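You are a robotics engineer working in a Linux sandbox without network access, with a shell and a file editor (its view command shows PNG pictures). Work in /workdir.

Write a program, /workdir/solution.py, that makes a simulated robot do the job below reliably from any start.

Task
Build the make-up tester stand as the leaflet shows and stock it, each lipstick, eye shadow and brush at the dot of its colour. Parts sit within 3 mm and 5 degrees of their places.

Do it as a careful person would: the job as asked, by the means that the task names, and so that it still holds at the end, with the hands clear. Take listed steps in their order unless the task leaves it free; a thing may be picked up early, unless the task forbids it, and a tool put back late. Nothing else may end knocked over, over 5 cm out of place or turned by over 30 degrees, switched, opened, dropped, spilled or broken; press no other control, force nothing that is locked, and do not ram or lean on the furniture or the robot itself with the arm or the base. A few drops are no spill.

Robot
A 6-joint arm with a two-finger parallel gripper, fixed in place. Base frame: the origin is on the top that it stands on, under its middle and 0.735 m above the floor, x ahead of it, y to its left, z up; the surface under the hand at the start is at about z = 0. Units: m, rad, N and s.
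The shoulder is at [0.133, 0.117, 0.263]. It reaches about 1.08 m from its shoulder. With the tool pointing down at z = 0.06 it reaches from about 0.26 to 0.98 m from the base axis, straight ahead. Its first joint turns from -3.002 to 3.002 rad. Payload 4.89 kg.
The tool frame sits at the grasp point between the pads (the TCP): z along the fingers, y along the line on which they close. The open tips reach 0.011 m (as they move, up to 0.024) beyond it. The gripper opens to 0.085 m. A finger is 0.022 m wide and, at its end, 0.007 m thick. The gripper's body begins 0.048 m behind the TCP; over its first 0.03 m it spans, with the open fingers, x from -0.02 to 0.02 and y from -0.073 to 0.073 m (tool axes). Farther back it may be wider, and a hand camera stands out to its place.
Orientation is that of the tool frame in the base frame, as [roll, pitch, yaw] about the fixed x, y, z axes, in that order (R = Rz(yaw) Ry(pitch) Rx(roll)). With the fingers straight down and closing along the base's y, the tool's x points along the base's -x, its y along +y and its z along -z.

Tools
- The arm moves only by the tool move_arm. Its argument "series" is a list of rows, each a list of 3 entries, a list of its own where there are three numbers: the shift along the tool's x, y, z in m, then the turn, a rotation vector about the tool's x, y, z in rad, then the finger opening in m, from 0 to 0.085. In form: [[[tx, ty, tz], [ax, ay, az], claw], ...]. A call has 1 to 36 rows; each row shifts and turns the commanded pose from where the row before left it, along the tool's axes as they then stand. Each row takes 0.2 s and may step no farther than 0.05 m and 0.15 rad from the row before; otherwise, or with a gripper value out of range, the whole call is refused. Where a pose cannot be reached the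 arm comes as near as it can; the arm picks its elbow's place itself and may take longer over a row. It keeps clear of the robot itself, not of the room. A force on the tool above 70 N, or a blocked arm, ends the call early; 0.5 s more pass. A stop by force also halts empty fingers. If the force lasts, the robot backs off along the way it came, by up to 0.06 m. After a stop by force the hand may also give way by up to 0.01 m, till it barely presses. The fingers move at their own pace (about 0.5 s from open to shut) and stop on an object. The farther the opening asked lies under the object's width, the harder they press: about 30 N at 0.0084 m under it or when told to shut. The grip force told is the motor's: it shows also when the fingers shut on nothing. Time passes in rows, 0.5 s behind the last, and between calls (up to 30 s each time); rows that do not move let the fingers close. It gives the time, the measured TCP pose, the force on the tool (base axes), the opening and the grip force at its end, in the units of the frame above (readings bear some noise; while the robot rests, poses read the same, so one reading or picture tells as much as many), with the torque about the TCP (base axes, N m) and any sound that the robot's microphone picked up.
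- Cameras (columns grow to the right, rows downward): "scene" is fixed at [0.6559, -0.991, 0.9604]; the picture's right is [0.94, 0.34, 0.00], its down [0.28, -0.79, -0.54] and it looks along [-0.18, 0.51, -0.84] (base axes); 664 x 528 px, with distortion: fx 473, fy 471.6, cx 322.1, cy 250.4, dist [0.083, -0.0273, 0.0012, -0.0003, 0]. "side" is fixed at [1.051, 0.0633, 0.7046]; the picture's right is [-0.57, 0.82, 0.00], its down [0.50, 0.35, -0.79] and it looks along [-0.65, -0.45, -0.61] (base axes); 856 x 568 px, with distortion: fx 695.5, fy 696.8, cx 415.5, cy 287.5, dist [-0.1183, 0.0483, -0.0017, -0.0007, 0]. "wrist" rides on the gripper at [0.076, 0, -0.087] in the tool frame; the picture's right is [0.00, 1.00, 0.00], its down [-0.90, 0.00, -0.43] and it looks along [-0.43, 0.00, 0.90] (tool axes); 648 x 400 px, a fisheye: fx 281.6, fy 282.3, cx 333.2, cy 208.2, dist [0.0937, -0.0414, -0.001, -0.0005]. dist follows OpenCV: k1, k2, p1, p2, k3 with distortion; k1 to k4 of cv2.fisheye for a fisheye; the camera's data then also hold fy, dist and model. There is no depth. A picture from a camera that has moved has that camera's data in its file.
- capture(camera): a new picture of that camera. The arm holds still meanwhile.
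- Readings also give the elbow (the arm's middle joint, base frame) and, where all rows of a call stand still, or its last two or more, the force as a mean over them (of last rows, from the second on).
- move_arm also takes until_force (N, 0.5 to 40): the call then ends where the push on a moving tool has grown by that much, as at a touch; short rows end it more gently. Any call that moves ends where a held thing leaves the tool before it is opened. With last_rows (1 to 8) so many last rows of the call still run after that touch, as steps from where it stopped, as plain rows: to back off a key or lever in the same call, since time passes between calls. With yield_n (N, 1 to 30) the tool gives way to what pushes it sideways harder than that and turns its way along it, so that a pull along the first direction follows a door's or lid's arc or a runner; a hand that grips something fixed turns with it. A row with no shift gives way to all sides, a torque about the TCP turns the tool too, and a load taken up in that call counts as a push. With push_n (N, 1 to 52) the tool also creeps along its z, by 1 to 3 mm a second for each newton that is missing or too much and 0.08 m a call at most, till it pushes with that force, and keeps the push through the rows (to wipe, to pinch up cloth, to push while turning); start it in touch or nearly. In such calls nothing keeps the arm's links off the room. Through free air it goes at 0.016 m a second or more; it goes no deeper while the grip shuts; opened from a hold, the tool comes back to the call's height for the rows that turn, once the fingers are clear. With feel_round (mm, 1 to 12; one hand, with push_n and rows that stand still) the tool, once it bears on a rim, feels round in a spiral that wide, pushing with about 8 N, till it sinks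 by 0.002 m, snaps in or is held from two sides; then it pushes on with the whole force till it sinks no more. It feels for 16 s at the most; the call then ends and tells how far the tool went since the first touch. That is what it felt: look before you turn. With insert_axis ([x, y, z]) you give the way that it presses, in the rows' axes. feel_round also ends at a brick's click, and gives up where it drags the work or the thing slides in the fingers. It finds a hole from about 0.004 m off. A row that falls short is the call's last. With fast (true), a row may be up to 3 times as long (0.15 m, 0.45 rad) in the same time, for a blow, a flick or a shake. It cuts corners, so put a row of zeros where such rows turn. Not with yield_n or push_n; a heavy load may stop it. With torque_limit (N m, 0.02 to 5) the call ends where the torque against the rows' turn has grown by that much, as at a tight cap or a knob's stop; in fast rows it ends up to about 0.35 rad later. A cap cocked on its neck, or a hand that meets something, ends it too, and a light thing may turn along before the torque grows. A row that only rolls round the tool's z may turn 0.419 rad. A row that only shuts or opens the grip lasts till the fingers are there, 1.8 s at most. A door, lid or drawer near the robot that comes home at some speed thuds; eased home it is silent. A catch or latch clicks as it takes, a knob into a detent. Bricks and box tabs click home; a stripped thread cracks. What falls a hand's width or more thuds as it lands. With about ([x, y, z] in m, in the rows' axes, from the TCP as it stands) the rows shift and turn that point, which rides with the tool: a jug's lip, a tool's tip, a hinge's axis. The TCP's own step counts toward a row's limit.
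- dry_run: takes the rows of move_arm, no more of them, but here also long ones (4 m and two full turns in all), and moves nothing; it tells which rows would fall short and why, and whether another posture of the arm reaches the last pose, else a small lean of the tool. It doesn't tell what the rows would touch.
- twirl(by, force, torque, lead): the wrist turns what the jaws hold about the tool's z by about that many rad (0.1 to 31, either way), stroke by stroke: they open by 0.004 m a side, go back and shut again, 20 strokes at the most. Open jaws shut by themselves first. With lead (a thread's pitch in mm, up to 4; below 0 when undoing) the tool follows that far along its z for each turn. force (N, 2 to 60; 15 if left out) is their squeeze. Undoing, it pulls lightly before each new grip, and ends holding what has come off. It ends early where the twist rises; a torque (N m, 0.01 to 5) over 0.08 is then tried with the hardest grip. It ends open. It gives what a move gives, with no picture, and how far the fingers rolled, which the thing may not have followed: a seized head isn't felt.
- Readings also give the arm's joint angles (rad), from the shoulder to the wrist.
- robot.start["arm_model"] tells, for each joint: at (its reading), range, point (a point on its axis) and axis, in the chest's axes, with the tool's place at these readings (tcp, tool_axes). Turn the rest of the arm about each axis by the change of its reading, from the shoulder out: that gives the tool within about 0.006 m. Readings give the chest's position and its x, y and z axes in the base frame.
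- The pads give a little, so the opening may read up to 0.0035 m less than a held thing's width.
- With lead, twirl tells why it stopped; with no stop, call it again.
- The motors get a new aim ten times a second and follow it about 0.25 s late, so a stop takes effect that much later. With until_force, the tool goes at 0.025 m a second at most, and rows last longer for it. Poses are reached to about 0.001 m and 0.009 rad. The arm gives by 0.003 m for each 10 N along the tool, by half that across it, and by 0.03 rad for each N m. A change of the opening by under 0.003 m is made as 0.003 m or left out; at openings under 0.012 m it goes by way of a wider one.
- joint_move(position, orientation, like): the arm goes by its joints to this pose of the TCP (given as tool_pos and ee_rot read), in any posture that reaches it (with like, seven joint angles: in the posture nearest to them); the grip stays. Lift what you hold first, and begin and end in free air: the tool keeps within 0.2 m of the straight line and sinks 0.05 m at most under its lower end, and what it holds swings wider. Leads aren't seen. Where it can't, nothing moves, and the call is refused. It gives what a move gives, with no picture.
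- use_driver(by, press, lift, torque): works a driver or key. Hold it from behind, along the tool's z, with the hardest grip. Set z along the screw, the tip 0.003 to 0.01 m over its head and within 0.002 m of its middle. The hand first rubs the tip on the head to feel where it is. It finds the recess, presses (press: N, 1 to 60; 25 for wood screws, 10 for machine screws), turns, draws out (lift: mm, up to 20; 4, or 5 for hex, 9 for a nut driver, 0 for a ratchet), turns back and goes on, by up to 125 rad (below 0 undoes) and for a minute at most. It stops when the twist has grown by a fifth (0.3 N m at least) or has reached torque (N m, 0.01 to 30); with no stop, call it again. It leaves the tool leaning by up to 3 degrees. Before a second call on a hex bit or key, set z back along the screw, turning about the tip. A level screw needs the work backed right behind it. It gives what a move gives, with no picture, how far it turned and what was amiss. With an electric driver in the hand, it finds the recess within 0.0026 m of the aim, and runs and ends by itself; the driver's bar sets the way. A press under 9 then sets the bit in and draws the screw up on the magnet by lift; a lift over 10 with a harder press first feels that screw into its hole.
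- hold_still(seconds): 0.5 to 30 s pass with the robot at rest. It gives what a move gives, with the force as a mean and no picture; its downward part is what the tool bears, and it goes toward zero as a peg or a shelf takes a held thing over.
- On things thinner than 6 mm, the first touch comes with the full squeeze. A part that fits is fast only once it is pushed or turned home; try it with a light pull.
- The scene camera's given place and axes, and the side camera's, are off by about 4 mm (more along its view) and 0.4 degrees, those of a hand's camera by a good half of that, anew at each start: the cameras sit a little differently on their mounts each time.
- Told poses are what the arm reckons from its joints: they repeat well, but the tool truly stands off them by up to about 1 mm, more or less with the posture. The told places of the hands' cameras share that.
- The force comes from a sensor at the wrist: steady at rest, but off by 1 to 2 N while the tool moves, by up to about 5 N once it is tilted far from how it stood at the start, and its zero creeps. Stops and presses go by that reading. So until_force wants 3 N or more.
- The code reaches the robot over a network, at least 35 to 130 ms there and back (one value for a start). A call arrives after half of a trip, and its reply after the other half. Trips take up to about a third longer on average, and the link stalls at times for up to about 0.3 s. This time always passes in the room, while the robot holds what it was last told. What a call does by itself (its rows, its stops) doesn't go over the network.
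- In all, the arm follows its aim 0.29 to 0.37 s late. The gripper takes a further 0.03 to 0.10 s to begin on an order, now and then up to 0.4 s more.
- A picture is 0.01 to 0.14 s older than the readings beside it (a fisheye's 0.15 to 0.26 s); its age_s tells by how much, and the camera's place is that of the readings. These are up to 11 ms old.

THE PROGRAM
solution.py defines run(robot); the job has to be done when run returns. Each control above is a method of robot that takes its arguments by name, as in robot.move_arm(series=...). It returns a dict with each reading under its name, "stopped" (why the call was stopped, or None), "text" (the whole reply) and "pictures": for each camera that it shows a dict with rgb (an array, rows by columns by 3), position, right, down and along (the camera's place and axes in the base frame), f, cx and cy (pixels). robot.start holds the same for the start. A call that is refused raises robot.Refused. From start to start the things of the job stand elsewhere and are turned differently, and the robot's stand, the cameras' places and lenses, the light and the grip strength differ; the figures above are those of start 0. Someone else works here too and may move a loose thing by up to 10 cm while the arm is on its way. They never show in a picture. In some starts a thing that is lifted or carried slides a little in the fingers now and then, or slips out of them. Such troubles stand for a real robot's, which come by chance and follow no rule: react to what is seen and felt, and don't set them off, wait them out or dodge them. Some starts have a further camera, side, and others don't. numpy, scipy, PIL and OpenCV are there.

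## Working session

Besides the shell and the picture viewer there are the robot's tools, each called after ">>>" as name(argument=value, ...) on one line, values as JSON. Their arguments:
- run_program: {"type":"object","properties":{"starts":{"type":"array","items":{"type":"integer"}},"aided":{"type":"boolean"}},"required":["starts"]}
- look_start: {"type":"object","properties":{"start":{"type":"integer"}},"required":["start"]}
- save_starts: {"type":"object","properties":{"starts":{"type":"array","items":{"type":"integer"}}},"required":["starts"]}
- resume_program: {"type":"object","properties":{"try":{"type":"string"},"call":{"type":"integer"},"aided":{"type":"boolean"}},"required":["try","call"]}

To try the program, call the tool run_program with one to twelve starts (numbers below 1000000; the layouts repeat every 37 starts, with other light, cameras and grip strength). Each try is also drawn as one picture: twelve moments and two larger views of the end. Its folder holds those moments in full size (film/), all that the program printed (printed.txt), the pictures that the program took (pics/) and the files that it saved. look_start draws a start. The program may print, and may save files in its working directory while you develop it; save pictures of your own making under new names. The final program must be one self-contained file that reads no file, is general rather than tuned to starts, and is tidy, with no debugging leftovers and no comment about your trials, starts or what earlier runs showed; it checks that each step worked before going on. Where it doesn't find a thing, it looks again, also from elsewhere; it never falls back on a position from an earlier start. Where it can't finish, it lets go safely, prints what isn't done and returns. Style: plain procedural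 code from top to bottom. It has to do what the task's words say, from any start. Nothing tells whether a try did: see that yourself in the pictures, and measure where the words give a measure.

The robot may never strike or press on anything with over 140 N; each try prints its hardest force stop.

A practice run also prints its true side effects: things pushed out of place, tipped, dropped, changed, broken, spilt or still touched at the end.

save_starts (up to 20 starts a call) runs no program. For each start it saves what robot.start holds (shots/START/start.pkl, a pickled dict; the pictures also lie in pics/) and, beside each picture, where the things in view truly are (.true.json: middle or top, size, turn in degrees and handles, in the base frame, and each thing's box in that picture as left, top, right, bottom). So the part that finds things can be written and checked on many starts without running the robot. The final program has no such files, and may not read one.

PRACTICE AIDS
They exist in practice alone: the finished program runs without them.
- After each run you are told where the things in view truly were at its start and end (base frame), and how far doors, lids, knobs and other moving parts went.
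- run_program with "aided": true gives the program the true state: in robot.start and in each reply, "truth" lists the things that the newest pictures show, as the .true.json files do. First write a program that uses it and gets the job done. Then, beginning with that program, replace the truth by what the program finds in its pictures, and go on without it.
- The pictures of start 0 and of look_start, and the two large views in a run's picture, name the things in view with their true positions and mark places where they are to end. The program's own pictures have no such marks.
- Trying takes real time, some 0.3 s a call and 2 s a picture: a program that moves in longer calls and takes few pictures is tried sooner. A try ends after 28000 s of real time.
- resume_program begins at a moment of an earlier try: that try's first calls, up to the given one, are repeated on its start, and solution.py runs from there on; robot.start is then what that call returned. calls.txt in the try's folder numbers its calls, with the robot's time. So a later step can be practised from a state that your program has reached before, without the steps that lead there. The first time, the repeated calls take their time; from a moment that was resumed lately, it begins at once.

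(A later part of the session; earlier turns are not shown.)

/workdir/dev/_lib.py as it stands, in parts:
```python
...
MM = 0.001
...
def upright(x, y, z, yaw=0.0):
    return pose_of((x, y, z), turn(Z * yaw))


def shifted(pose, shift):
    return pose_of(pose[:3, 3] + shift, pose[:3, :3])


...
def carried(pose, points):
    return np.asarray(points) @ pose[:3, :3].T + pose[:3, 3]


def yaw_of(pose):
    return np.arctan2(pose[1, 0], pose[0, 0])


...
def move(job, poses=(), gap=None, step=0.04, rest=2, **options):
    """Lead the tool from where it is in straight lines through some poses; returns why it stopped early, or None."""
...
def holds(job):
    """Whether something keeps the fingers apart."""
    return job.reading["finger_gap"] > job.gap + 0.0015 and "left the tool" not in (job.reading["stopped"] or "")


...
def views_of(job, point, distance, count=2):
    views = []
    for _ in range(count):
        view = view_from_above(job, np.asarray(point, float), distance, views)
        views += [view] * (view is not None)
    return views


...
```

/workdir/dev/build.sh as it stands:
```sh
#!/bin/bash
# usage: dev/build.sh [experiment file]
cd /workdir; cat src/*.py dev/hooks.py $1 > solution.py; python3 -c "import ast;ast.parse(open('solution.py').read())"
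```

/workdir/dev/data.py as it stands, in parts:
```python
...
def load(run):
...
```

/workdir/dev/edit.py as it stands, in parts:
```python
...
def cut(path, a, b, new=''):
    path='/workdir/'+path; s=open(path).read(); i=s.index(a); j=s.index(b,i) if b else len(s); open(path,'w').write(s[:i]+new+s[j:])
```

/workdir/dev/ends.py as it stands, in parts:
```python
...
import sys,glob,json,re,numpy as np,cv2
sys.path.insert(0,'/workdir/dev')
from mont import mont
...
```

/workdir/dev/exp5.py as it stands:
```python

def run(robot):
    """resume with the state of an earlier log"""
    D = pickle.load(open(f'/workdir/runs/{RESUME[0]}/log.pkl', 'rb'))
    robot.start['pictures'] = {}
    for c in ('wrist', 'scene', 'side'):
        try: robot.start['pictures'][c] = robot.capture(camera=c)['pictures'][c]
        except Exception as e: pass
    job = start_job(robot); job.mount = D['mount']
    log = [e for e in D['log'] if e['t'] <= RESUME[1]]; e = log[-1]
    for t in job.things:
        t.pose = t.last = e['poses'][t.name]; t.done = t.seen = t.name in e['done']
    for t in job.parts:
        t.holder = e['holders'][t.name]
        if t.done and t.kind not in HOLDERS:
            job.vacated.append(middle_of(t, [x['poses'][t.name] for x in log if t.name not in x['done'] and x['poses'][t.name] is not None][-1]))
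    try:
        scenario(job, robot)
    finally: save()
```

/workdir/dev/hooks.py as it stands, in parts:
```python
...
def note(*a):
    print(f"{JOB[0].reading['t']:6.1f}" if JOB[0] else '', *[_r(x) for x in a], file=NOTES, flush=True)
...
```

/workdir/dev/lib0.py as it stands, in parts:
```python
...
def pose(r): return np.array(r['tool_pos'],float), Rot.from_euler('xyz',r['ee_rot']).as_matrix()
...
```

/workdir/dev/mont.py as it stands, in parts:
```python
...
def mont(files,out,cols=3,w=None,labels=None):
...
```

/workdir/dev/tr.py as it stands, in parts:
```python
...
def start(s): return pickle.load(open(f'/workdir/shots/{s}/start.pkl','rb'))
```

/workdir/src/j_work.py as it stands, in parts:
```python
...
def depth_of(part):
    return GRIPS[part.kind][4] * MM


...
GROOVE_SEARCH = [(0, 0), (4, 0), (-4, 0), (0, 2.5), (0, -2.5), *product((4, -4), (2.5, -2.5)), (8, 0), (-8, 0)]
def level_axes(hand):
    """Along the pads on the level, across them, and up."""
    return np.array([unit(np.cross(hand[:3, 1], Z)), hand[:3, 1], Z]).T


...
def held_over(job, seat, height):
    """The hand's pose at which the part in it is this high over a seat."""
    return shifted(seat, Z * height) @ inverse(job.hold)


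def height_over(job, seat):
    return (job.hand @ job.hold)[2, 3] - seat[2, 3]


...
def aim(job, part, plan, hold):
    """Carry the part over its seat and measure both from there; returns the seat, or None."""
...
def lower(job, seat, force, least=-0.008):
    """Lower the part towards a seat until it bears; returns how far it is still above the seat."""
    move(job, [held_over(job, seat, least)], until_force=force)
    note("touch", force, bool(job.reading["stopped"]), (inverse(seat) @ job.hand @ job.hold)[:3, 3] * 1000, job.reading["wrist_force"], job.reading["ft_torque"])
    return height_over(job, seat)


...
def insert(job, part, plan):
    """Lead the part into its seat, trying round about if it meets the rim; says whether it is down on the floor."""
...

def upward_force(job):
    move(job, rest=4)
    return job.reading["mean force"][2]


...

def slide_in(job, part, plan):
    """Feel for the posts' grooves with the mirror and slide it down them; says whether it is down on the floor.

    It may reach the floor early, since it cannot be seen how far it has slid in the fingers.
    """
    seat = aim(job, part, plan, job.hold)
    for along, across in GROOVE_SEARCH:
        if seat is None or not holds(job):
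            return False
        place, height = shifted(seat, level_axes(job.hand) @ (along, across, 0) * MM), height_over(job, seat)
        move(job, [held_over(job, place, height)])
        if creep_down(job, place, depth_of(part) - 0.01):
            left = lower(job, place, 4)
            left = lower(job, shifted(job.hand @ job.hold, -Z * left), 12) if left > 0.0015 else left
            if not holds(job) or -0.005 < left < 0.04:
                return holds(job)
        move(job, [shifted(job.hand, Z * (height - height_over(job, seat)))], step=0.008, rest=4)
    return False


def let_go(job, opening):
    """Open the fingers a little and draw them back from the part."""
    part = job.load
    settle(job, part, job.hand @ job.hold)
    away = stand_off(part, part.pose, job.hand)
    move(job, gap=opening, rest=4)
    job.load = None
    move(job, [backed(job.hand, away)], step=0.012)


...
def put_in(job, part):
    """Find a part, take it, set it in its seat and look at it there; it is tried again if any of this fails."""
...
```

>>> resume_program(try="037_start573", call=339)

```text
start 573: the program ran to its end; ended at 1547 s after 345 calls; force stops 0; side effects: ts mirror is still touched; picture: runs/049_start573/film.png
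truly, at the start (base frame, m): tester stand base middle [0.53, -0.034, 0.012], turned 38.0 degrees; lipstick riser middle [0.337, -0.343, 0.018], turned 38.0 degrees; beige lipstick middle [0.712, 0.252, 0.04], turned -42.0 degrees; pink lipstick middle [0.668, 0.265, 0.04], turned 45.0 degrees; orange lipstick middle [0.757, 0.276, 0.04], turned 45.0 degrees; red lipstick middle [0.609, 0.285, 0.036], turned 16.0 degrees; purple lipstick middle [0.637, 0.135, 0.04], turned 165.0 degrees; brown lipstick middle [0.738, 0.355, 0.04], turned -149.0 degrees; blue eye shadow middle [0.832, 0.175, 0.013], turned 134.0 degrees; teal eye shadow middle [0.697, 0.124, 0.013], turned 45.0 degrees; green eye shadow middle [0.824, 0.269, 0.013], turned 169.0 degrees; yellow eye shadow middle [0.8, 0.11, 0.013], turned 21.0 degrees; grey eye shadow middle [0.757, 0.217, 0.013], turned -34.0 degrees; bronzer brush middle [0.305, -0.212, 0.071], turned 38.0 degrees; blush brush middle [0.345, -0.182, 0.067], turned 38.0 degrees; eye brush middle [0.266, -0.243, 0.062], turned 38.0 degrees
truly, at the end (base frame, m): tester stand base middle [0.53, -0.033, 0.012], turned 38.0 degrees; lipstick riser middle [0.508, -0.041, 0.031], turned 37.0 degrees; beige lipstick middle [0.442, -0.091, 0.066], turned -4.0 degrees; pink lipstick middle [0.468, -0.071, 0.066], turned 82.0 degrees; orange lipstick middle [0.495, -0.051, 0.066], turned 82.0 degrees; red lipstick middle [0.521, -0.031, 0.066], turned 53.0 degrees; purple lipstick middle [0.547, -0.01, 0.066], turned -157.0 degrees; brown lipstick middle [0.574, 0.01, 0.066], turned -111.0 degrees; blue eye shadow middle [0.484, -0.14, 0.026], turned -143.0 degrees; teal eye shadow middle [0.524, -0.109, 0.026], turned 2.0 degrees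; green eye shadow middle [0.564, -0.077, 0.026], turned 117.0 degrees; yellow eye shadow middle [0.605, -0.047, 0.026], turned 6.0 degrees; grey eye shadow middle [0.646, -0.016, 0.026], turned 4.0 degrees; bronzer brush middle [0.305, -0.212, 0.071], turned 38.0 degrees; blush brush middle [0.344, -0.181, 0.067], turned 38.0 degrees; eye brush middle [0.265, -0.242, 0.062], turned 38.0 degrees
('037_start573', 709.2)
(-4.5, 0) True 3.6 745.4
(4.5, 0) False 148.4 908.1
(0, 3) False 143.3 1121.2
(4, -3) False 141.4 1329.9
(-7, 0) False 144.6 1547.1
```

```bash
cd /workdir && cut -c1-200 runs/049_start573/notes.txt | head -60; ls runs/049_start573/pics | grep png | tr '\n' ' '
```

```text
 709.1 #### inject -4.5 0
 716.7 host base [0.4918, 0.1041, -0.0006] [0.0, 0.0, -0.0518] 0.9769 0.4036
 716.7 host left post [0.0249, -0.0534, -0.0007] [-0.1553, 0.0018, -0.0887] 0.7341 0.5174
 716.7 host right post [-0.3068, -0.2155, -0.0018] [0.0225, -0.1807, -0.1772] 0.5645 0.3594
 725.8 creep True [-0.3699, 0.7035, 121.8336] -0.34
 739.0 creep False [-0.3498, 0.6204, 108.2336] 0.58
 744.2 touch 4 True [-0.4296, 0.5809, 4.2331] [0.3, -0.4, 0.4] [0.07, 0.1, -0.02]
 745.4 touch 12 True [0.1066, -0.0984, 3.6334] [0.4, -0.6, -0.6] [0.08, 0.08, -0.02]
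 750.5 #### inject 4.5 0
 759.4 host base [0.0521, 0.0064, -0.0118] [-0.0, 0.0, 0.0288] 0.983 0.407
 759.4 host left post [-0.0411, 0.0421, -0.0021] [0.1476, -0.1826, -0.2024] 0.6526 0.3721
 759.4 host right post [0.0337, -0.1143, 0.0017] [-0.0419, -0.0078, -0.002] 0.6636 0.3964
 769.0 creep True [-0.5909, -0.0021, 119.132] -0.11
 781.3 creep True [-0.8321, 0.7301, 114.6249] 0.18
 794.1 creep True [-0.3674, 0.2196, 113.4581] -0.14
 806.9 creep True [-1.2532, -0.2573, 112.7682] 0.58
 819.8 creep True [0.3054, -0.0881, 112.789] 0.27
 832.7 creep True [-0.1516, 0.6092, 112.0258] 0.22
 846.0 creep True [-1.2039, -0.1574, 110.8714] -0.06
 859.6 creep True [-0.5538, 1.2114, 108.6111] 0.51
 873.3 creep True [-1.3267, 0.2786, 108.4838] 1.83
 886.6 creep True [-1.6591, -0.163, 110.0985] 0.79
 900.0 creep False [-0.2754, -0.1525, 108.215] 0.38
 901.3 touch 4 True [-0.0133, 0.0244, 100.015] [0.4, -0.4, -1.3] [0.04, 0.09, -0.04]
 904.2 touch 12 True [0.9332, -0.1482, 54.5007] [-3.0, -3.1, 2.5] [0.03, 0.0, -0.05]
 910.1 #### inject 0 3
 918.7 host base [0.0592, -0.1185, -0.0141] [0.0, -0.0, -0.0036] 0.96 0.405
 918.7 host left post [0.0374, 0.0146, -0.0017] [0.0871, -0.2048, 0.274] 0.6131 0.3936
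 918.7 host right post [0.0162, 0.0099, -0.0049] [-0.0098, 0.0805, 0.0266] 0.561 0.4002
 930.0 creep False [-1.2191, 0.9942, 106.95] -0.29
 932.9 touch 4 True [-0.2552, 1.1659, 62.7581] [-0.3, -1.1, -0.2] [-0.05, 0.04, -0.05]
 934.1 touch 12 True [-0.5785, 0.622, 60.2158] [-2.4, -2.5, 2.6] [0.08, 0.0, -0.04]
 949.0 creep False [-0.6955, 0.694, 107.6382] 0.85
 951.7 touch 4 True [-0.1347, 0.7681, 67.0382] [-0.6, -0.9, -1.2] [0.02, 0.03, -0.01]
 952.9 touch 12 True [0.1621, 0.6878, 64.0142] [-1.3, -2.2, 0.7] [0.06, 0.12, -0.06]
 967.8 creep False [-0.0657, -0.7757, 106.7272] -0.17
 970.5 touch 4 True [0.4354, -0.8785, 63.2357] [-0.8, -1.4, -0.3] [0.04, 0.11, -0.02]
 971.7 touch 12 True [-0.9975, 0.9102, 61.5056] [-2.1, -2.4, 0.5] [0.02, 0.16, -0.03]
 986.1 creep False [-0.1534, 0.3257, 108.6412] 0.4
 988.8 touch 4 True [-0.895, 0.3867, 68.2059] [-0.5, -1.3, -0.2] [0.03, 0.08, -0.04]
 990.0 touch 12 True [0.3077, 0.2089, 65.7026] [-1.8, -2.9, 0.5] [0.02, 0.13, -0.06]
1004.4 creep False [-0.0643, 1.0749, 107.9693] 0.31
1007.2 touch 4 True [-0.45, 2.1189, 62.7768] [-0.6, -1.6, -0.6] [0.04, 0.11, -0.06]
1008.5 touch 12 True [0.0692, 0.3601, 60.1316] [-2.3, -2.7, 2.6] [0.18, -0.04, -0.03]
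1022.9 creep False [-0.5353, 0.4279, 107.5335] 0.45
1025.3 touch 4 True [0.1297, 0.7018, 71.6414] [-0.1, -0.7, -0.6] [0.0, 0.11, -0.02]
1026.6 touch 12 True [-0.4313, 0.608, 69.9309] [-2.6, -2.4, 1.7] [-0.02, 0.07, -0.03]
1040.8 creep False [-0.9777, 0.7567, 107.462] 0.23
1043.5 touch 4 True [0.11, 0.5793, 66.6705] [-0.4, -1.1, -0.4] [0.05, 0.08, -0.03]
1044.7 touch 12 True [-0.3406, 1.544, 64.65] [-2.0, -2.3, 0.7] [0.0, 0.08, -0.03]
1058.9 creep False [-0.6589, 0.4288, 108.233] 0.85
1061.8 touch 4 True [0.2141, -0.2403, 63.333] [-1.1, -1.0, -0.4] [0.01, 0.01, 0.01]
1063.0 touch 12 True [-1.4843, 1.0305, 60.9075] [-3.1, -2.7, 1.5] [-0.03, 0.13, 0.0]
1077.2 creep False [-0.3409, 0.4798, 108.0637] 0.74
1080.2 touch 4 True [-0.7149, -0.1913, 58.3237] [-1.0, -1.6, 0.1] [0.09, 0.09, -0.01]
1081.5 touch 12 True [-1.3153, 0.2426, 56.2916] [-2.3, -2.5, 2.4] [0.07, -0.08, -0.04]
1095.7 creep False [-0.6541, -0.705, 107.9244] 0.38
1098.0 touch 4 True [-0.0601, 0.4312, 75.7676] [0.8, -0.5, -0.9] [0.06, 0.15, -0.04]
1099.5 touch 12 True [1.1553, 0.3625, 68.035] [-2.1, -2.5, 2.2] [0.1, 0.03, -0.04]
1113.3 creep False [-0.0859, 0.2944, 108.1502] 0.84
383_wrist.png 384_scene.png 385_side.png 387_wrist.png 389_wrist.png 391_wrist.png 403_wrist.png 406_wrist.png 408_wrist.png 410_wrist.png 412_wrist.png 473_wrist.png 475_wrist.png 477_wrist.png 479_wrist.png 481_wrist.png 563_wrist.png 565_wrist.png 567_wrist.png 569_wrist.png 571_wrist.png 652_wrist.png 654_wrist.png 656_wrist.png 658_wrist.png 660_wrist.png 741_wrist.png 
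```

View /workdir/runs/049_start573/film.png

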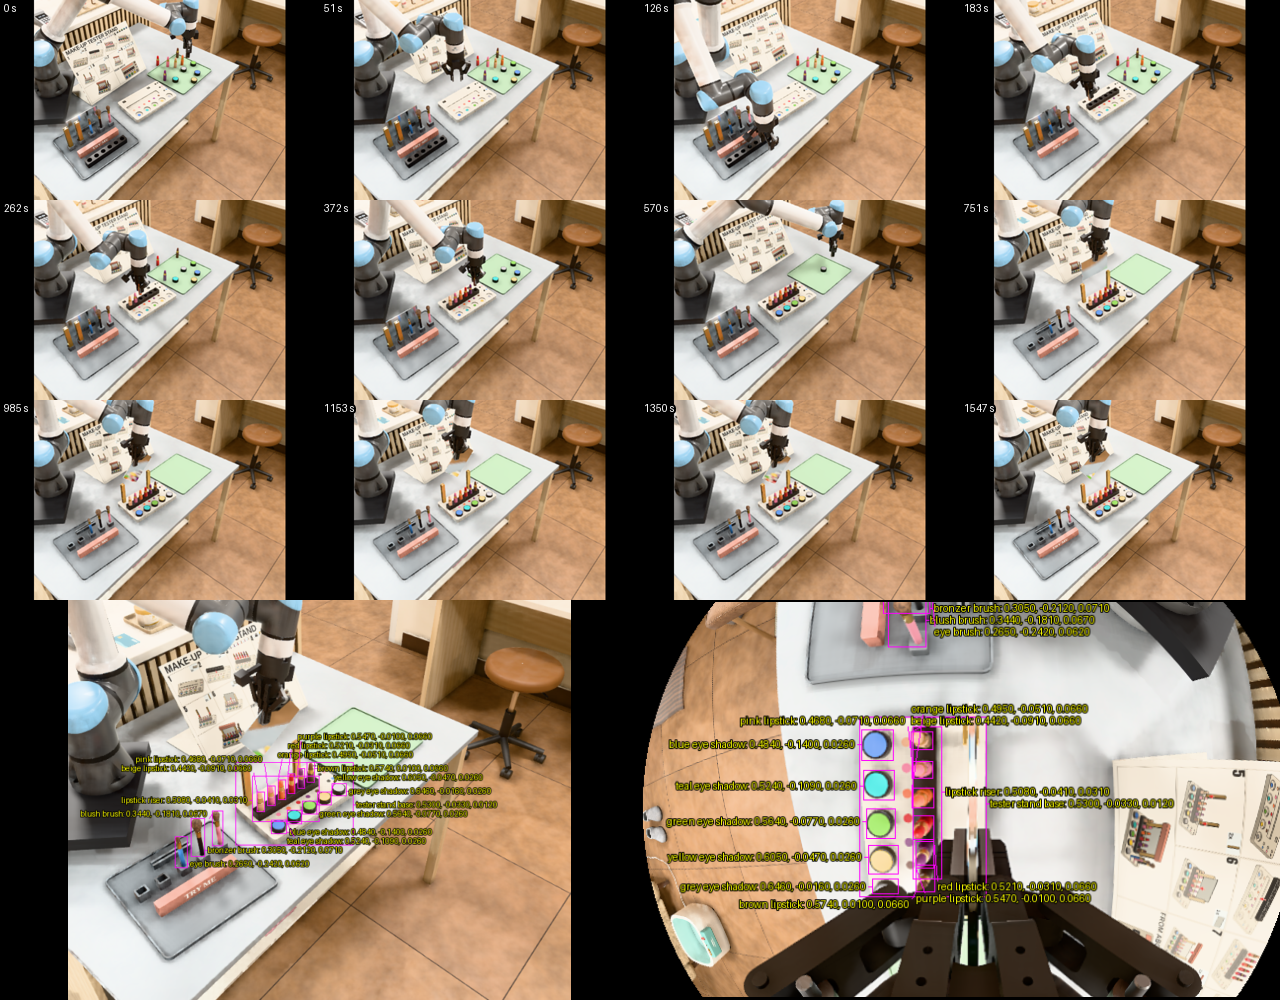

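```bash
cd /workdir && python3 - <<'EOF'
import glob,re
n=0
for f in sorted(glob.glob('runs/*/notes.txt')):
    L=open(f).read().split('\n'); on=False; T=[]
    for l in L:
        if '=====' in l: on='mirror' in l
        elif on and ' touch ' in l:
            m=re.search(r'touch (\d+) (\w+) \[([^\]]*)\]',l)
            if m: T.append(round(float(m.group(3).split(',')[2]),1))
    if T:
        n+=1
        if T[0]>40 or len(T)>2: print(f,T,len(glob.glob(f.replace('notes.txt','pics/*wrist.png'))))
print(n)
EOF
cd dev && cat > t28.py <<'EOF'
from data import *
import sys
run='049_start573'; D=pickle.load(open(f'/workdir/runs/{run}/log.pkl','rb'))
P=sorted(glob.glob(f'/workdir/runs/{run}/pics/*_wrist.png'))[1:]
ims=[];lab=[]
for f,e in list(zip(P,D['log']))[:12]:
    im=cv2.resize(cv2.imread(f),None,fx=3,fy=3,interpolation=cv2.INTER_CUBIC)
    ims.append(im[0:900,900:1100]); lab.append(f[-13:-10]+e['tag'][:6])
mont(ims,'../v/a.png',6,None,lab)
EOF
python3 t28.py
```

```text
runs/011_start7/notes.txt [103.1, 91.7, 91.2, 74.7, 76.0, 47.8, 50.9, 29.8, 41.7, 30.1, 42.3, 30.1, 21.8] 0
runs/014_start50/notes.txt [10.7, 5.0, 121.9, -0.7] 0
runs/016_start53/notes.txt [117.2, 1.3] 0
107
```

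View /workdir/v/a.png

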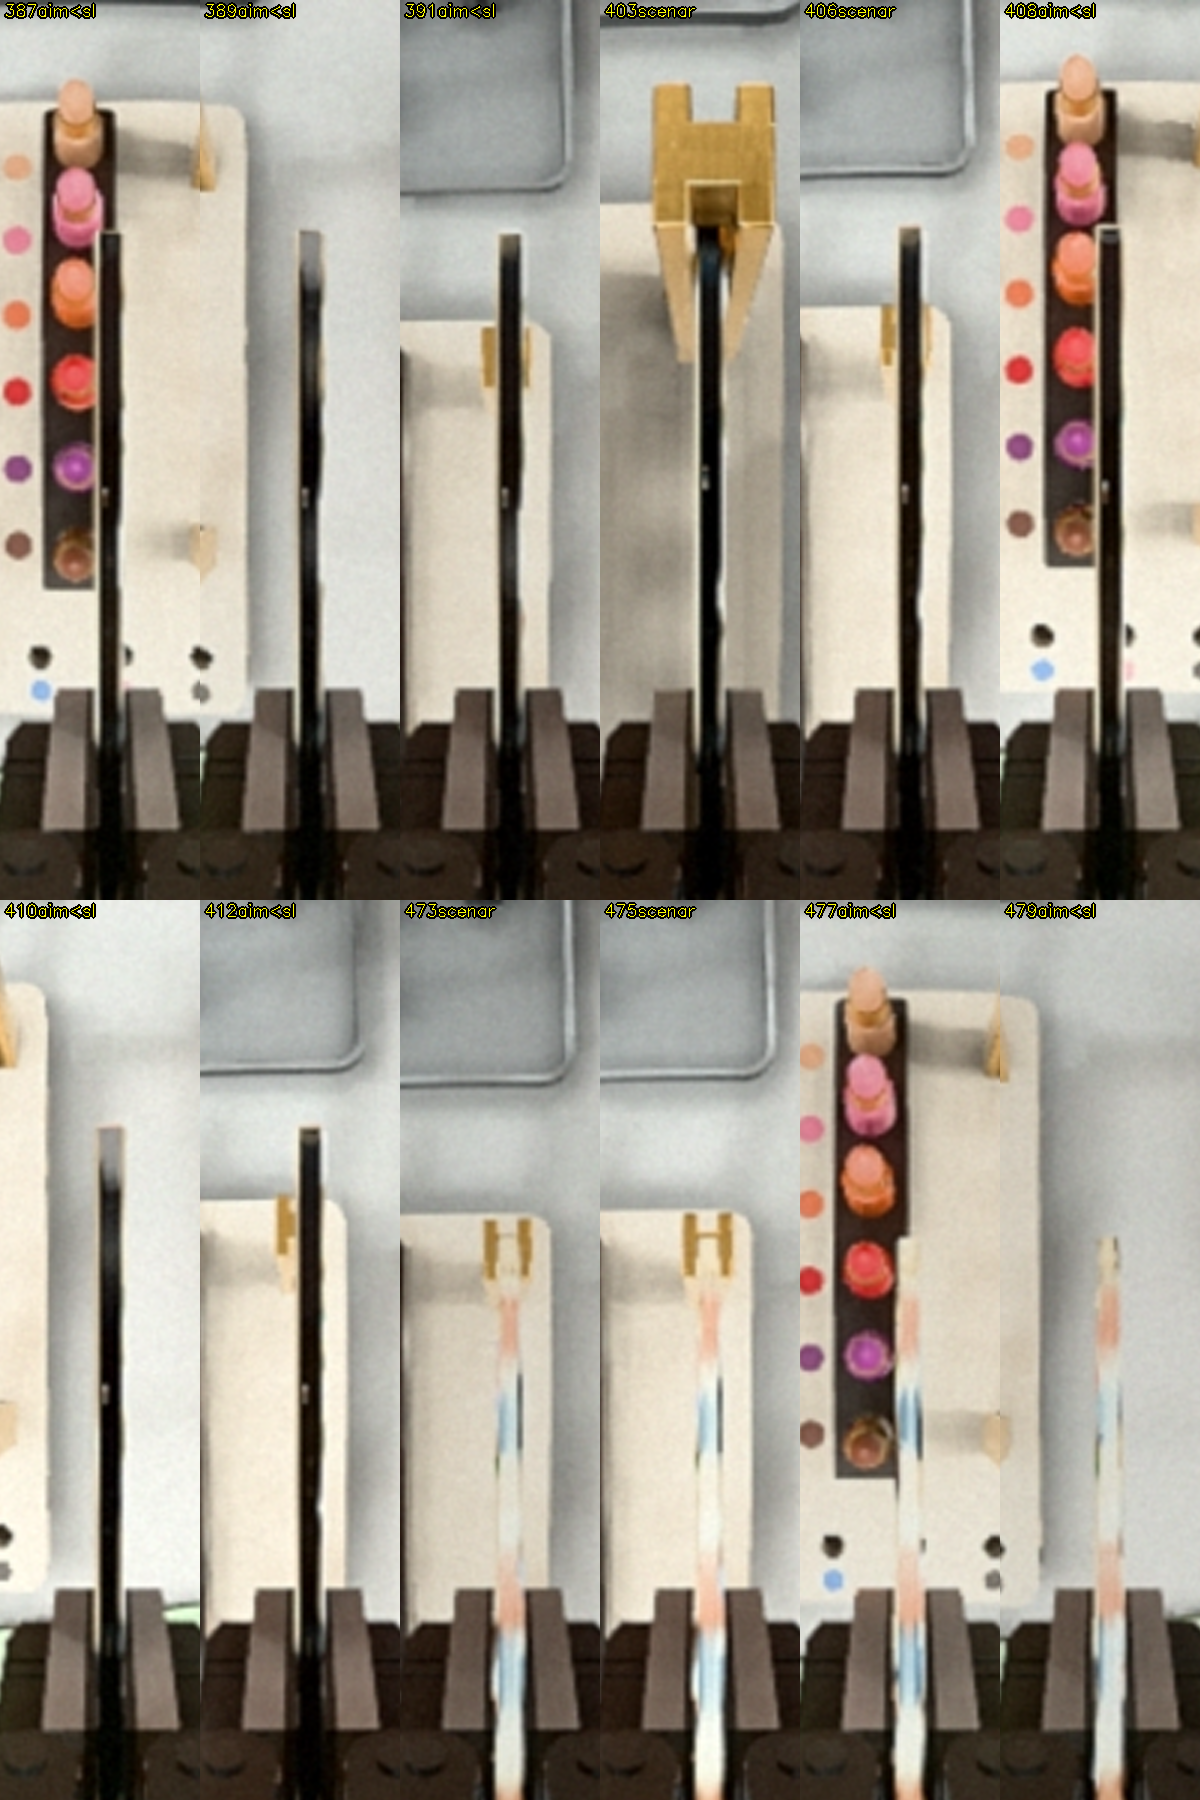

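```bash
cd /workdir && cat > /tmp/ed.py <<'EOF'
import sys; sys.path.insert(0,'/workdir/dev')
from edit import *
P='src/j_work.py'
cut(P,'def upward_force(job):','def let_go(','''def slide_in(job, part, plan):
    """Feel for the posts' grooves with the mirror and slide it down them; says whether it is down on the floor.

    A touch at one end can turn it in the fingers, so it goes slowly and gives up once the touches come lower.
    If it has slid down in the fingers, it reaches the floor early.
    """
    seat, rim, side = aim(job, part, plan, job.hold), depth_of(part), (-1) ** len(part.failed_grips)
    for along, across in GROOVE_SEARCH:
        if seat is None or not holds(job):
            return False
        place, height = shifted(seat, level_axes(job.hand) @ (along, across, 0) * side * MM), height_over(job, seat)
        move(job, [held_over(job, place, height)], rest=4)
        if not move(job, [held_over(job, place, depth_of(part) - 0.008)], step=0.0015, until_force=3):
            if lower(job, place, 4) > 0.0015:
                lower(job, shifted(job.hand @ job.hold, -Z * height_over(job, seat)), 12)
        left = height_over(job, seat)
        note("groove", along * side, across * side, left * 1000)
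        if not holds(job) or -0.005 < left < 0.04:
            return holds(job)
        move(job, [shifted(job.hand, Z * (height - left))], step=0.008, rest=4)
        if left < rim - 0.0035:
            return False
        rim = max(rim, left)
    return False


''')
EOF
python3 /tmp/ed.py
cat > dev/exp10.py <<'EOF'
RESUME=None
INJECT = []
_hac = hold_after_closing
def hold_after_closing(job, part, plan):
    h = _hac(job, part, plan)
    if INJECT:
        a, b = INJECT.pop(0); note('#### inject', a, b)
        ax = level_axes(job.hand)
        h = shifted(h, job.hand[:3, :3].T @ ax @ (a, b, 0) * MM)
    return h
def scenario(job, robot):
    job.table = upright(*job.leaflet.pose[:2, 3], 0, yaw_of(job.leaflet.pose))
    m = [p for p in job.parts if p.kind == 'mirror'][0]
    INJECT.extend(RESUME[2])
    put_in(job, m)
    print('done', m.done, m.seen)
    views_of(job, carried(job.base.pose, Z * 0.05), 0.33, 3)
EOF
cat > /tmp/mc.py <<'EOF'
import pickle,sys,re
for run in sys.argv[1:]:
    t=[float(l.split()[0]) for l in open(f'/workdir/runs/{run}/notes.txt') if '===== mirror' in l][0]
    print(run,t,[l[:120].rstrip() for l in open(f'/workdir/runs/{run}/calls.txt') if (m:=re.search(r'(\d+\.\d+)',l)) and abs(float(m.group(1))-t)<1.0])
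EOF
python3 /tmp/mc.py 044_start148 037_start573 046_start154 046_start150 037_start586
```

```text
044_start148 636.7 ['300 636.7 s move_arm', '301 636.8 s capture']
037_start573 679.3 ['328 679.3 s move_arm', '329 679.4 s capture']
046_start154 635.3 ['319 635.3 s move_arm', '320 635.3 s capture']
046_start150 579.5 ['298 579.5 s move_arm', '299 579.5 s capture']
037_start586 616.0 ['306 616.0 s move_arm', '307 616.1 s capture']
```

```bash
cd /workdir && cat > /tmp/pick.py <<'EOF'
_run5 = run
def run(robot):
    global RESUME
    RESUME = min([('044_start148', 636.8, [(-5, 0)] * 6), ('037_start573', 679.4, [(4.5, 0)] * 6), ('046_start154', 635.4, [(4, 3)]), ('046_start150', 579.6, [(-4, 3)] * 6), ('037_start586', 616.1, [(5, 0)])], key=lambda r: abs(r[1] - 0.1 - robot.start['t']))
    print(RESUME)
    _run5(robot)
EOF
cat dev/exp10.py dev/exp5.py /tmp/pick.py > /tmp/e.py && dev/build.sh /tmp/e.py
```

```text
(no output)
```

>>> resume_program(try="037_start573", call=329)

```text
start 573: the program ran to its end; ended at 756 s after 36 calls; force stops 0; side effects: none; picture: runs/050_start573/film.png
truly, at the start (base frame, m): tester stand base middle [0.53, -0.034, 0.012], turned 38.0 degrees; lipstick riser middle [0.337, -0.343, 0.018], turned 38.0 degrees; beige lipstick middle [0.712, 0.252, 0.04], turned -42.0 degrees; pink lipstick middle [0.668, 0.265, 0.04], turned 45.0 degrees; orange lipstick middle [0.757, 0.276, 0.04], turned 45.0 degrees; red lipstick middle [0.609, 0.285, 0.036], turned 16.0 degrees; purple lipstick middle [0.637, 0.135, 0.04], turned 165.0 degrees; brown lipstick middle [0.738, 0.355, 0.04], turned -149.0 degrees; blue eye shadow middle [0.832, 0.175, 0.013], turned 134.0 degrees; teal eye shadow middle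 [0.697, 0.124, 0.013], turned 45.0 degrees; green eye shadow middle [0.824, 0.269, 0.013], turned 169.0 degrees; yellow eye shadow middle [0.8, 0.11, 0.013], turned 21.0 degrees; grey eye shadow middle [0.757, 0.217, 0.013], turned -34.0 degrees; bronzer brush middle [0.305, -0.212, 0.071], turned 38.0 degrees; blush brush middle [0.345, -0.182, 0.067], turned 38.0 degrees; eye brush middle [0.266, -0.243, 0.062], turned 38.0 degrees
truly, at the end (base frame, m): tester stand base middle [0.53, -0.034, 0.012], turned 38.0 degrees; lipstick riser middle [0.508, -0.041, 0.031], turned 37.0 degrees; beige lipstick middle [0.442, -0.091, 0.066], turned -4.0 degrees; pink lipstick middle [0.468, -0.071, 0.066], turned 82.0 degrees; orange lipstick middle [0.494, -0.051, 0.066], turned 82.0 degrees; red lipstick middle [0.521, -0.031, 0.066], turned 53.0 degrees; purple lipstick middle [0.547, -0.01, 0.066], turned -157.0 degrees; brown lipstick middle [0.573, 0.009, 0.066], turned -111.0 degrees; blue eye shadow middle [0.484, -0.14, 0.026], turned -143.0 degrees; teal eye shadow middle [0.523, -0.11, 0.026], turned 3.0 degrees; green eye shadow middle [0.564, -0.077, 0.026], turned 117.0 degrees; yellow eye shadow middle [0.604, -0.047, 0.026], turned 6.0 degrees; grey eye shadow middle [0.645, -0.016, 0.026], turned 4.0 degrees; bronzer brush middle [0.305, -0.212, 0.071], turned 38.0 degrees; blush brush middle [0.344, -0.181, 0.067], turned 38.0 degrees; eye brush middle [0.265, -0.242, 0.062], turned 38.0 degrees
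('037_start573', 679.4, [(4.5, 0), (4.5, 0), (4.5, 0), (4.5, 0), (4.5, 0), (4.5, 0)])
done True True
```

>>> resume_program(try="044_start148", call=301)

```text
start 148: the program ran to its end; ended at 722 s after 38 calls; force stops 0; side effects: none; picture: runs/051_start148/film.png
truly, at the start (base frame, m): tester stand base middle [0.409, -0.456, 0.012], turned 91.0 degrees; lipstick riser middle [0.499, -0.805, 0.018], turned -94.0 degrees; beige lipstick middle [0.312, -0.178, 0.04], turned -92.0 degrees; pink lipstick middle [0.228, -0.14, 0.036], turned -15.0 degrees; orange lipstick middle [0.34, -0.07, 0.04], turned 90.0 degrees; red lipstick middle [0.285, -0.21, 0.04], turned 90.0 degrees; purple lipstick middle [0.332, -0.241, 0.04], turned 142.0 degrees; brown lipstick middle [0.229, -0.057, 0.036], turned 133.0 degrees; blue eye shadow middle [0.486, -0.104, 0.013], turned -42.0 degrees; teal eye shadow middle [0.429, -0.26, 0.013], turned -175.0 degrees; green eye shadow middle [0.412, -0.065, 0.013], turned 143.0 degrees; yellow eye shadow middle [0.463, -0.18, 0.013], turned 90.0 degrees; grey eye shadow middle [0.405, -0.14, 0.013], turned 90.0 degrees; bronzer brush middle [0.356, -0.747, 0.071], turned 88.0 degrees; blush brush middle [0.358, -0.697, 0.067], turned 88.0 degrees; eye brush middle [0.354, -0.797, 0.062], turned 88.0 degrees
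truly, at the end (base frame, m): tester stand base middle [0.409, -0.456, 0.012], turned 91.0 degrees; lipstick riser middle [0.401, -0.478, 0.031], turned 91.0 degrees; beige lipstick middle [0.403, -0.561, 0.066], turned -165.0 degrees; pink lipstick middle [0.401, -0.528, 0.066], turned 121.0 degrees; orange lipstick middle [0.401, -0.495, 0.066], turned 166.0 degrees; red lipstick middle [0.401, -0.462, 0.066], turned 1.0 degrees; purple lipstick middle [0.4, -0.428, 0.066], turned 53.0 degrees; brown lipstick middle [0.399, -0.396, 0.066], turned -120.0 degrees; blue eye shadow middle [0.466, -0.557, 0.026], turned -131.0 degrees; teal eye shadow middle [0.465, -0.506, 0.026], turned -129.0 degrees; green eye shadow middle [0.465, -0.455, 0.026], turned 174.0 degrees; yellow eye shadow middle [0.464, -0.404, 0.026], turned 136.0 degrees; grey eye shadow middle [0.463, -0.353, 0.026], turned 151.0 degrees; bronzer brush middle [0.356, -0.747, 0.071], turned 88.0 degrees; blush brush middle [0.358, -0.697, 0.067], turned 88.0 degrees; eye brush middle [0.354, -0.797, 0.062], turned 88.0 degrees
('044_start148', 636.8, [(-5, 0), (-5, 0), (-5, 0), (-5, 0), (-5, 0), (-5, 0)])
done True True
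```

>>> resume_program(try="046_start154", call=320)

```text
start 154: the program ran to its end; ended at 753 s after 47 calls; force stops 0; side effects: none; picture: runs/052_start154/film.png
truly, at the start (base frame, m): tester stand base middle [0.527, -0.022, 0.012], turned -68.0 degrees; lipstick riser middle [0.351, -0.287, 0.018], turned 42.0 degrees; beige lipstick middle [0.711, 0.231, 0.04], turned 42.0 degrees; pink lipstick middle [0.674, 0.272, 0.04], turned 42.0 degrees; orange lipstick middle [0.76, 0.265, 0.04], turned 152.0 degrees; red lipstick middle [0.602, 0.208, 0.04], turned -82.0 degrees; purple lipstick middle [0.694, 0.191, 0.04], turned 99.0 degrees; brown lipstick middle [0.726, 0.35, 0.04], turned -171.0 degrees; blue eye shadow middle [0.823, 0.167, 0.013], turned 42.0 degrees; teal eye shadow middle [0.66, 0.122, 0.013], turned 118.0 degrees; green eye shadow middle [0.842, 0.237, 0.013], turned -179.0 degrees; yellow eye shadow middle [0.754, 0.078, 0.013], turned -169.0 degrees; grey eye shadow middle [0.747, 0.16, 0.013], turned -15.0 degrees; bronzer brush middle [0.309, -0.159, 0.071], turned 42.0 degrees; blush brush middle [0.346, -0.125, 0.067], turned 42.0 degrees; eye brush middle [0.272, -0.192, 0.062], turned 42.0 degrees
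truly, at the end (base frame, m): tester stand base middle [0.527, -0.022, 0.012], turned -68.0 degrees; lipstick riser middle [0.527, 0.001, 0.031], turned 112.0 degrees; beige lipstick middle [0.496, 0.077, 0.066], turned -41.0 degrees; pink lipstick middle [0.508, 0.047, 0.066], turned -26.0 degrees; orange lipstick middle [0.521, 0.015, 0.066], turned 79.0 degrees; red lipstick middle [0.533, -0.015, 0.066], turned -46.0 degrees; purple lipstick middle [0.544, -0.045, 0.066], turned 31.0 degrees; brown lipstick middle [0.557, -0.076, 0.066], turned 122.0 degrees; blue eye shadow middle [0.438, 0.052, 0.026], turned 19.0 degrees; teal eye shadow middle [0.456, 0.005, 0.026], turned -174.0 degrees; green eye shadow middle [0.476, -0.042, 0.026], turned 23.0 degrees; yellow eye shadow middle [0.494, -0.09, 0.026], turned -127.0 degrees; grey eye shadow middle [0.513, -0.137, 0.026], turned 22.0 degrees; bronzer brush middle [0.308, -0.157, 0.071], turned 42.0 degrees; blush brush middle [0.345, -0.124, 0.067], turned 42.0 degrees; eye brush middle [0.271, -0.191, 0.062], turned 42.0 degrees
('046_start154', 635.4, [(4, 3)])
done True True
```

```bash
cd /workdir && for r in $(ls -d runs/05*); do echo $r; grep -v " host " $r/notes.txt | cut -c1-150; done
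```

```text
runs/050_start573
 687.7 confirm mirror [-0.334, 0.5285, -0.0002] 0.3 0.6605 0.4734
 691.7 confirm mirror [-1.0434, -0.1822, 0.0076] 0.3 0.5722 0.5225
 691.7 confirm mirror [1.9804, -2.071, -1.1416] 0.3 0.7487 0.5836
 691.7 plan mirror 0.8268 15.0 [-3.9841, 0.0, 100.8689] 0.018 at [230.0113, -197.1923, 3.1106] [-0.0182, 0.0164]
 698.8 grip None [-0.2205, 0.4617, -2.4003] 0.004 17.2 [1.3, -1.4, 0.4]
 698.8 #### inject 4.5 0
 700.9 lifted 0.004 -1.7
 720.8 groove 0 0 122.1908
 736.4 touch 4 True [-0.8342, -0.3123, 5.489] [2.2, 0.6, 0.9] [0.07, 0.01, 0.0]
 737.5 touch 12 True [-0.2156, -0.1058, 4.2879] [0.2, -0.1, -1.0] [0.02, 0.01, 0.0]
 737.5 groove 4 0 4.2888
 744.3 sits? mirror [-0.1525, 0.233, 0.166] 0.1788 0.3 0.7478 0.3849
runs/051_start148
 644.2 confirm mirror [0.3822, 2.8607, 0.0036] 0.3 0.6867 0.4311
 647.9 confirm mirror [-0.3508, -0.9842, -0.0082] 0.3 0.6299 0.6299
 647.9 confirm mirror [2.3179, -0.1326, 0.2872] 0.3 0.6773 0.5155
 647.9 plan mirror 0.2154 0.0 [0.0, 0.0, 101.3934] 0.018 at [299.435, -793.6184, 3.6107] [-0.0388, -0.0038]
 655.2 grip None [-0.0996, 0.0888, 0.4301] 0.0038 17.5 [-0.9, 0.2, -1.2]
 655.2 #### inject -5 0
 657.4 lifted 0.0038 -1.3
 675.3 groove 0 0 116.3867
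 685.2 groove 4 0 116.1876
 701.5 touch 4 True [-0.5222, -0.2703, -0.0876] [-1.1, 0.8, -0.6] [-0.01, -0.09, -0.02]
 701.5 groove -4 0 -0.0876
 708.6 sits? mirror [0.1371, 0.107, -1.3073] 0.1318 0.3 0.689 0.3521
runs/052_start154
 642.7 confirm mirror [-0.4104, 1.2252, -0.0002] 0.3 0.6403 0.5301
 648.1 confirm mirror [0.2739, -0.3717, 0.008] 0.3 0.8544 0.7244
 648.1 confirm mirror [1.5251, -2.5351, -0.8058] 0.3 0.7718 0.6441
 648.1 plan mirror 3.8816 37.5457 [-9.5415, -0.705, 106.1336] 0.018 at [233.2762, -150.3328, 3.4396] [-0.0129, 0.0205]
 655.2 grip None [-0.3149, -0.0353, -0.5006] 0.0039 31.4 [-0.2, -1.7, 1.0]
 655.2 #### inject 4 3
 657.3 lifted 0.0039 -1.3
 677.9 groove 0 0 117.0652
 687.7 groove 4 0 117.1415
 697.3 groove -4 0 117.5153
 706.9 groove 0 2.5 116.9436
 716.5 groove 0 -2.5 116.6179
 732.7 touch 4 True [0.5038, -0.1327, 0.1058] [-0.4, 0.3, 0.2] [-0.17, -0.16, 0.12]
 732.7 groove 4 2.5 0.1267
 739.4 sits? mirror [-0.1112, -0.0561, 0.7771] 0.2214 0.3 0.7662 0.3929
```

```bash
cd /workdir && sed -i "s/679.4, \[(4.5, 0)\] \* 6/679.4, [(-4.5, 0)] * 6/; s/616.1, \[(5, 0)\]/616.1, [(-6, 0)]/" /tmp/pick.py && cat dev/exp10.py dev/exp5.py /tmp/pick.py > /tmp/e.py && dev/build.sh /tmp/e.py
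```

```text
(no output)
```

>>> resume_program(try="037_start573", call=329)

```text
start 573: the program ran to its end; ended at 766 s after 39 calls; force stops 0; side effects: none; picture: runs/053_start573/film.png
truly, at the start (base frame, m): tester stand base middle [0.53, -0.034, 0.012], turned 38.0 degrees; lipstick riser middle [0.337, -0.343, 0.018], turned 38.0 degrees; beige lipstick middle [0.712, 0.252, 0.04], turned -42.0 degrees; pink lipstick middle [0.668, 0.265, 0.04], turned 45.0 degrees; orange lipstick middle [0.757, 0.276, 0.04], turned 45.0 degrees; red lipstick middle [0.609, 0.285, 0.036], turned 16.0 degrees; purple lipstick middle [0.637, 0.135, 0.04], turned 165.0 degrees; brown lipstick middle [0.738, 0.355, 0.04], turned -149.0 degrees; blue eye shadow middle [0.832, 0.175, 0.013], turned 134.0 degrees; teal eye shadow middle [0.697, 0.124, 0.013], turned 45.0 degrees; green eye shadow middle [0.824, 0.269, 0.013], turned 169.0 degrees; yellow eye shadow middle [0.8, 0.11, 0.013], turned 21.0 degrees; grey eye shadow middle [0.757, 0.217, 0.013], turned -34.0 degrees; bronzer brush middle [0.305, -0.212, 0.071], turned 38.0 degrees; blush brush middle [0.345, -0.182, 0.067], turned 38.0 degrees; eye brush middle [0.266, -0.243, 0.062], turned 38.0 degrees
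truly, at the end (base frame, m): tester stand base middle [0.53, -0.034, 0.012], turned 38.0 degrees; lipstick riser middle [0.508, -0.041, 0.031], turned 37.0 degrees; beige lipstick middle [0.442, -0.091, 0.066], turned -4.0 degrees; pink lipstick middle [0.468, -0.071, 0.066], turned 82.0 degrees; orange lipstick middle [0.494, -0.051, 0.066], turned 82.0 degrees; red lipstick middle [0.521, -0.031, 0.066], turned 53.0 degrees; purple lipstick middle [0.547, -0.01, 0.066], turned -157.0 degrees; brown lipstick middle [0.573, 0.009, 0.066], turned -111.0 degrees; blue eye shadow middle [0.484, -0.14, 0.026], turned -143.0 degrees; teal eye shadow middle [0.523, -0.11, 0.026], turned 3.0 degrees; green eye shadow middle [0.564, -0.077, 0.026], turned 117.0 degrees; yellow eye shadow middle [0.604, -0.047, 0.026], turned 6.0 degrees; grey eye shadow middle [0.645, -0.016, 0.026], turned 4.0 degrees; bronzer brush middle [0.304, -0.211, 0.071], turned 38.0 degrees; blush brush middle [0.344, -0.181, 0.067], turned 38.0 degrees; eye brush middle [0.265, -0.242, 0.062], turned 38.0 degrees
('037_start573', 679.4, [(-4.5, 0), (-4.5, 0), (-4.5, 0), (-4.5, 0), (-4.5, 0), (-4.5, 0)])
done True True
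```

>>> resume_program(try="037_start586", call=307)

```text
start 586: the program ran to its end; ended at 697 s after 38 calls; force stops 0; side effects: none; picture: runs/054_start586/film.png
truly, at the start (base frame, m): tester stand base middle [0.344, -0.442, 0.012], turned 87.0 degrees; lipstick riser middle [0.524, -0.622, 0.014], turned -75.0 degrees; beige lipstick middle [0.363, -0.125, 0.04], turned 78.0 degrees; pink lipstick middle [0.285, -0.14, 0.04], turned 90.0 degrees; orange lipstick middle [0.34, -0.07, 0.04], turned 90.0 degrees; red lipstick middle [0.275, -0.189, 0.04], turned -156.0 degrees; purple lipstick middle [0.341, -0.158, 0.04], turned 5.0 degrees; brown lipstick middle [0.26, -0.081, 0.04], turned -170.0 degrees; blue eye shadow middle [0.463, -0.1, 0.013], turned 90.0 degrees; teal eye shadow middle [0.41, -0.257, 0.013], turned -175.0 degrees; green eye shadow middle [0.405, -0.06, 0.013], turned 90.0 degrees; yellow eye shadow middle [0.463, -0.18, 0.013], turned 90.0 degrees; grey eye shadow middle [0.405, -0.14, 0.013], turned 90.0 degrees; bronzer brush middle [0.329, -0.704, 0.071], turned 87.0 degrees; blush brush middle [0.331, -0.655, 0.067], turned 87.0 degrees; eye brush middle [0.326, -0.754, 0.062], turned 87.0 degrees
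truly, at the end (base frame, m): tester stand base middle [0.344, -0.442, 0.012], turned 87.0 degrees; lipstick riser middle [0.335, -0.464, 0.031], turned -93.0 degrees; beige lipstick middle [0.331, -0.547, 0.066], turned 0.0 degrees; pink lipstick middle [0.332, -0.514, 0.066], turned 147.0 degrees; orange lipstick middle [0.334, -0.481, 0.066], turned 161.0 degrees; red lipstick middle [0.336, -0.448, 0.066], turned 171.0 degrees; purple lipstick middle [0.338, -0.415, 0.066], turned -88.0 degrees; brown lipstick middle [0.34, -0.382, 0.066], turned 126.0 degrees; blue eye shadow middle [0.394, -0.546, 0.026], turned 50.0 degrees; teal eye shadow middle [0.397, -0.496, 0.026], turned -132.0 degrees; green eye shadow middle [0.399, -0.445, 0.026], turned 132.0 degrees; yellow eye shadow middle [0.402, -0.394, 0.026], turned 121.0 degrees; grey eye shadow middle [0.404, -0.343, 0.026], turned 147.0 degrees; bronzer brush middle [0.334, -0.702, 0.071], turned 88.0 degrees; blush brush middle [0.337, -0.652, 0.067], turned 88.0 degrees; eye brush middle [0.331, -0.752, 0.062], turned 88.0 degrees
('037_start586', 616.1, [(-6, 0)])
done True True
```

```bash
cd /workdir && for r in $(ls -d runs/05[34]*); do echo $r; grep -v " host " $r/notes.txt | cut -c1-150; done
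```

```text
runs/053_start573
 687.8 confirm mirror [0.3913, 0.6753, 0.0053] 0.3 0.6444 0.4583
 691.8 confirm mirror [-0.1758, 0.241, 0.0122] 0.3 0.5889 0.5377
 691.8 confirm mirror [0.4595, -1.2515, -1.5068] 0.3 0.6612 0.5202
 691.8 plan mirror 0.8241 15.0 [-3.9841, 0.0, 100.8689] 0.018 at [230.0832, -195.8029, 2.7556] [-0.021, -0.0]
 699.0 grip None [0.2824, 0.3287, -0.502] 0.004 16.8 [1.7, -1.9, 0.4]
 699.0 #### inject -4.5 0
 701.1 lifted 0.004 -1.5
 721.3 groove 0 0 120.5629
 730.2 groove 4 0 120.4314
 746.1 touch 4 True [-0.3154, 0.2538, 3.9954] [0.2, 0.8, 0.2] [-0.11, 0.06, 0.02]
 747.2 touch 12 True [0.3942, -0.2103, 3.2788] [0.4, 0.2, -0.3] [0.0, 0.06, 0.01]
 747.2 groove -4 0 3.279
 754.0 sits? mirror [0.0857, -0.2364, -0.2152] 0.129 0.3 0.6929 0.3566
runs/054_start586
 623.1 confirm mirror [1.9551, 2.0659, -0.0023] 0.3 0.6607 0.3817
 627.5 confirm mirror [-1.1593, 0.1268, -0.0006] 0.3 0.8546 0.8546
 627.5 confirm mirror [1.5316, -0.5525, -0.9226] 0.3 0.6894 0.5019
 627.5 plan mirror 0.2992 0.0 [0.0, 0.0, 101.3934] 0.018 at [271.925, -750.4069, 2.8834] [0.0196, -0.0003]
 634.2 grip None [0.4728, 0.5591, -0.1541] 0.004 16.5 [1.3, 0.0, 1.0]
 634.2 #### inject -6 0
 636.2 lifted 0.004 -1.0
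 652.9 groove 0 0 116.6757
 662.4 groove 4 0 115.2586
 678.2 touch 4 True [0.5627, 0.1502, -1.0243] [0.3, 0.3, 0.1] [0.0, 0.03, 0.01]
 678.2 groove -4 0 -1.0243
 684.8 sits? mirror [-0.0502, -0.1675, -0.1899] 0.2287 0.3 0.6413 0.3254
```

```bash
cd /workdir && sed -i "s/679.4, \[(-4.5, 0)\] \* 6/679.4, [(-11.5, 0)]/; s/616.1, \[(-6, 0)\]/616.1, [(-5, -3)]/" /tmp/pick.py && cat dev/exp10.py dev/exp5.py /tmp/pick.py > /tmp/e.py && dev/build.sh /tmp/e.py
```

```text
(no output)
```

>>> resume_program(try="037_start573", call=329)

```text
start 573: the program ran to its end; ended at 844 s after 68 calls; force stops 0; side effects: none; picture: runs/055_start573/film.png
truly, at the start (base frame, m): tester stand base middle [0.53, -0.034, 0.012], turned 38.0 degrees; lipstick riser middle [0.337, -0.343, 0.018], turned 38.0 degrees; beige lipstick middle [0.712, 0.252, 0.04], turned -42.0 degrees; pink lipstick middle [0.668, 0.265, 0.04], turned 45.0 degrees; orange lipstick middle [0.757, 0.276, 0.04], turned 45.0 degrees; red lipstick middle [0.609, 0.285, 0.036], turned 16.0 degrees; purple lipstick middle [0.637, 0.135, 0.04], turned 165.0 degrees; brown lipstick middle [0.738, 0.355, 0.04], turned -149.0 degrees; blue eye shadow middle [0.832, 0.175, 0.013], turned 134.0 degrees; teal eye shadow middle [0.697, 0.124, 0.013], turned 45.0 degrees; green eye shadow middle [0.824, 0.269, 0.013], turned 169.0 degrees; yellow eye shadow middle [0.8, 0.11, 0.013], turned 21.0 degrees; grey eye shadow middle [0.757, 0.217, 0.013], turned -34.0 degrees; bronzer brush middle [0.305, -0.212, 0.071], turned 38.0 degrees; blush brush middle [0.345, -0.182, 0.067], turned 38.0 degrees; eye brush middle [0.266, -0.243, 0.062], turned 38.0 degrees
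truly, at the end (base frame, m): tester stand base middle [0.53, -0.034, 0.012], turned 38.0 degrees; lipstick riser middle [0.508, -0.041, 0.031], turned 37.0 degrees; beige lipstick middle [0.442, -0.091, 0.066], turned -4.0 degrees; pink lipstick middle [0.468, -0.071, 0.066], turned 82.0 degrees; orange lipstick middle [0.494, -0.051, 0.066], turned 82.0 degrees; red lipstick middle [0.521, -0.031, 0.066], turned 53.0 degrees; purple lipstick middle [0.547, -0.01, 0.066], turned -157.0 degrees; brown lipstick middle [0.573, 0.009, 0.066], turned -111.0 degrees; blue eye shadow middle [0.484, -0.14, 0.026], turned -143.0 degrees; teal eye shadow middle [0.523, -0.11, 0.026], turned 3.0 degrees; green eye shadow middle [0.564, -0.077, 0.026], turned 117.0 degrees; yellow eye shadow middle [0.604, -0.047, 0.026], turned 6.0 degrees; grey eye shadow middle [0.645, -0.016, 0.026], turned 4.0 degrees; bronzer brush middle [0.303, -0.209, 0.071], turned 38.0 degrees; blush brush middle [0.343, -0.179, 0.067], turned 38.0 degrees; eye brush middle [0.264, -0.24, 0.062], turned 38.0 degrees
('037_start573', 679.4, [(-11.5, 0)])
done True True
```

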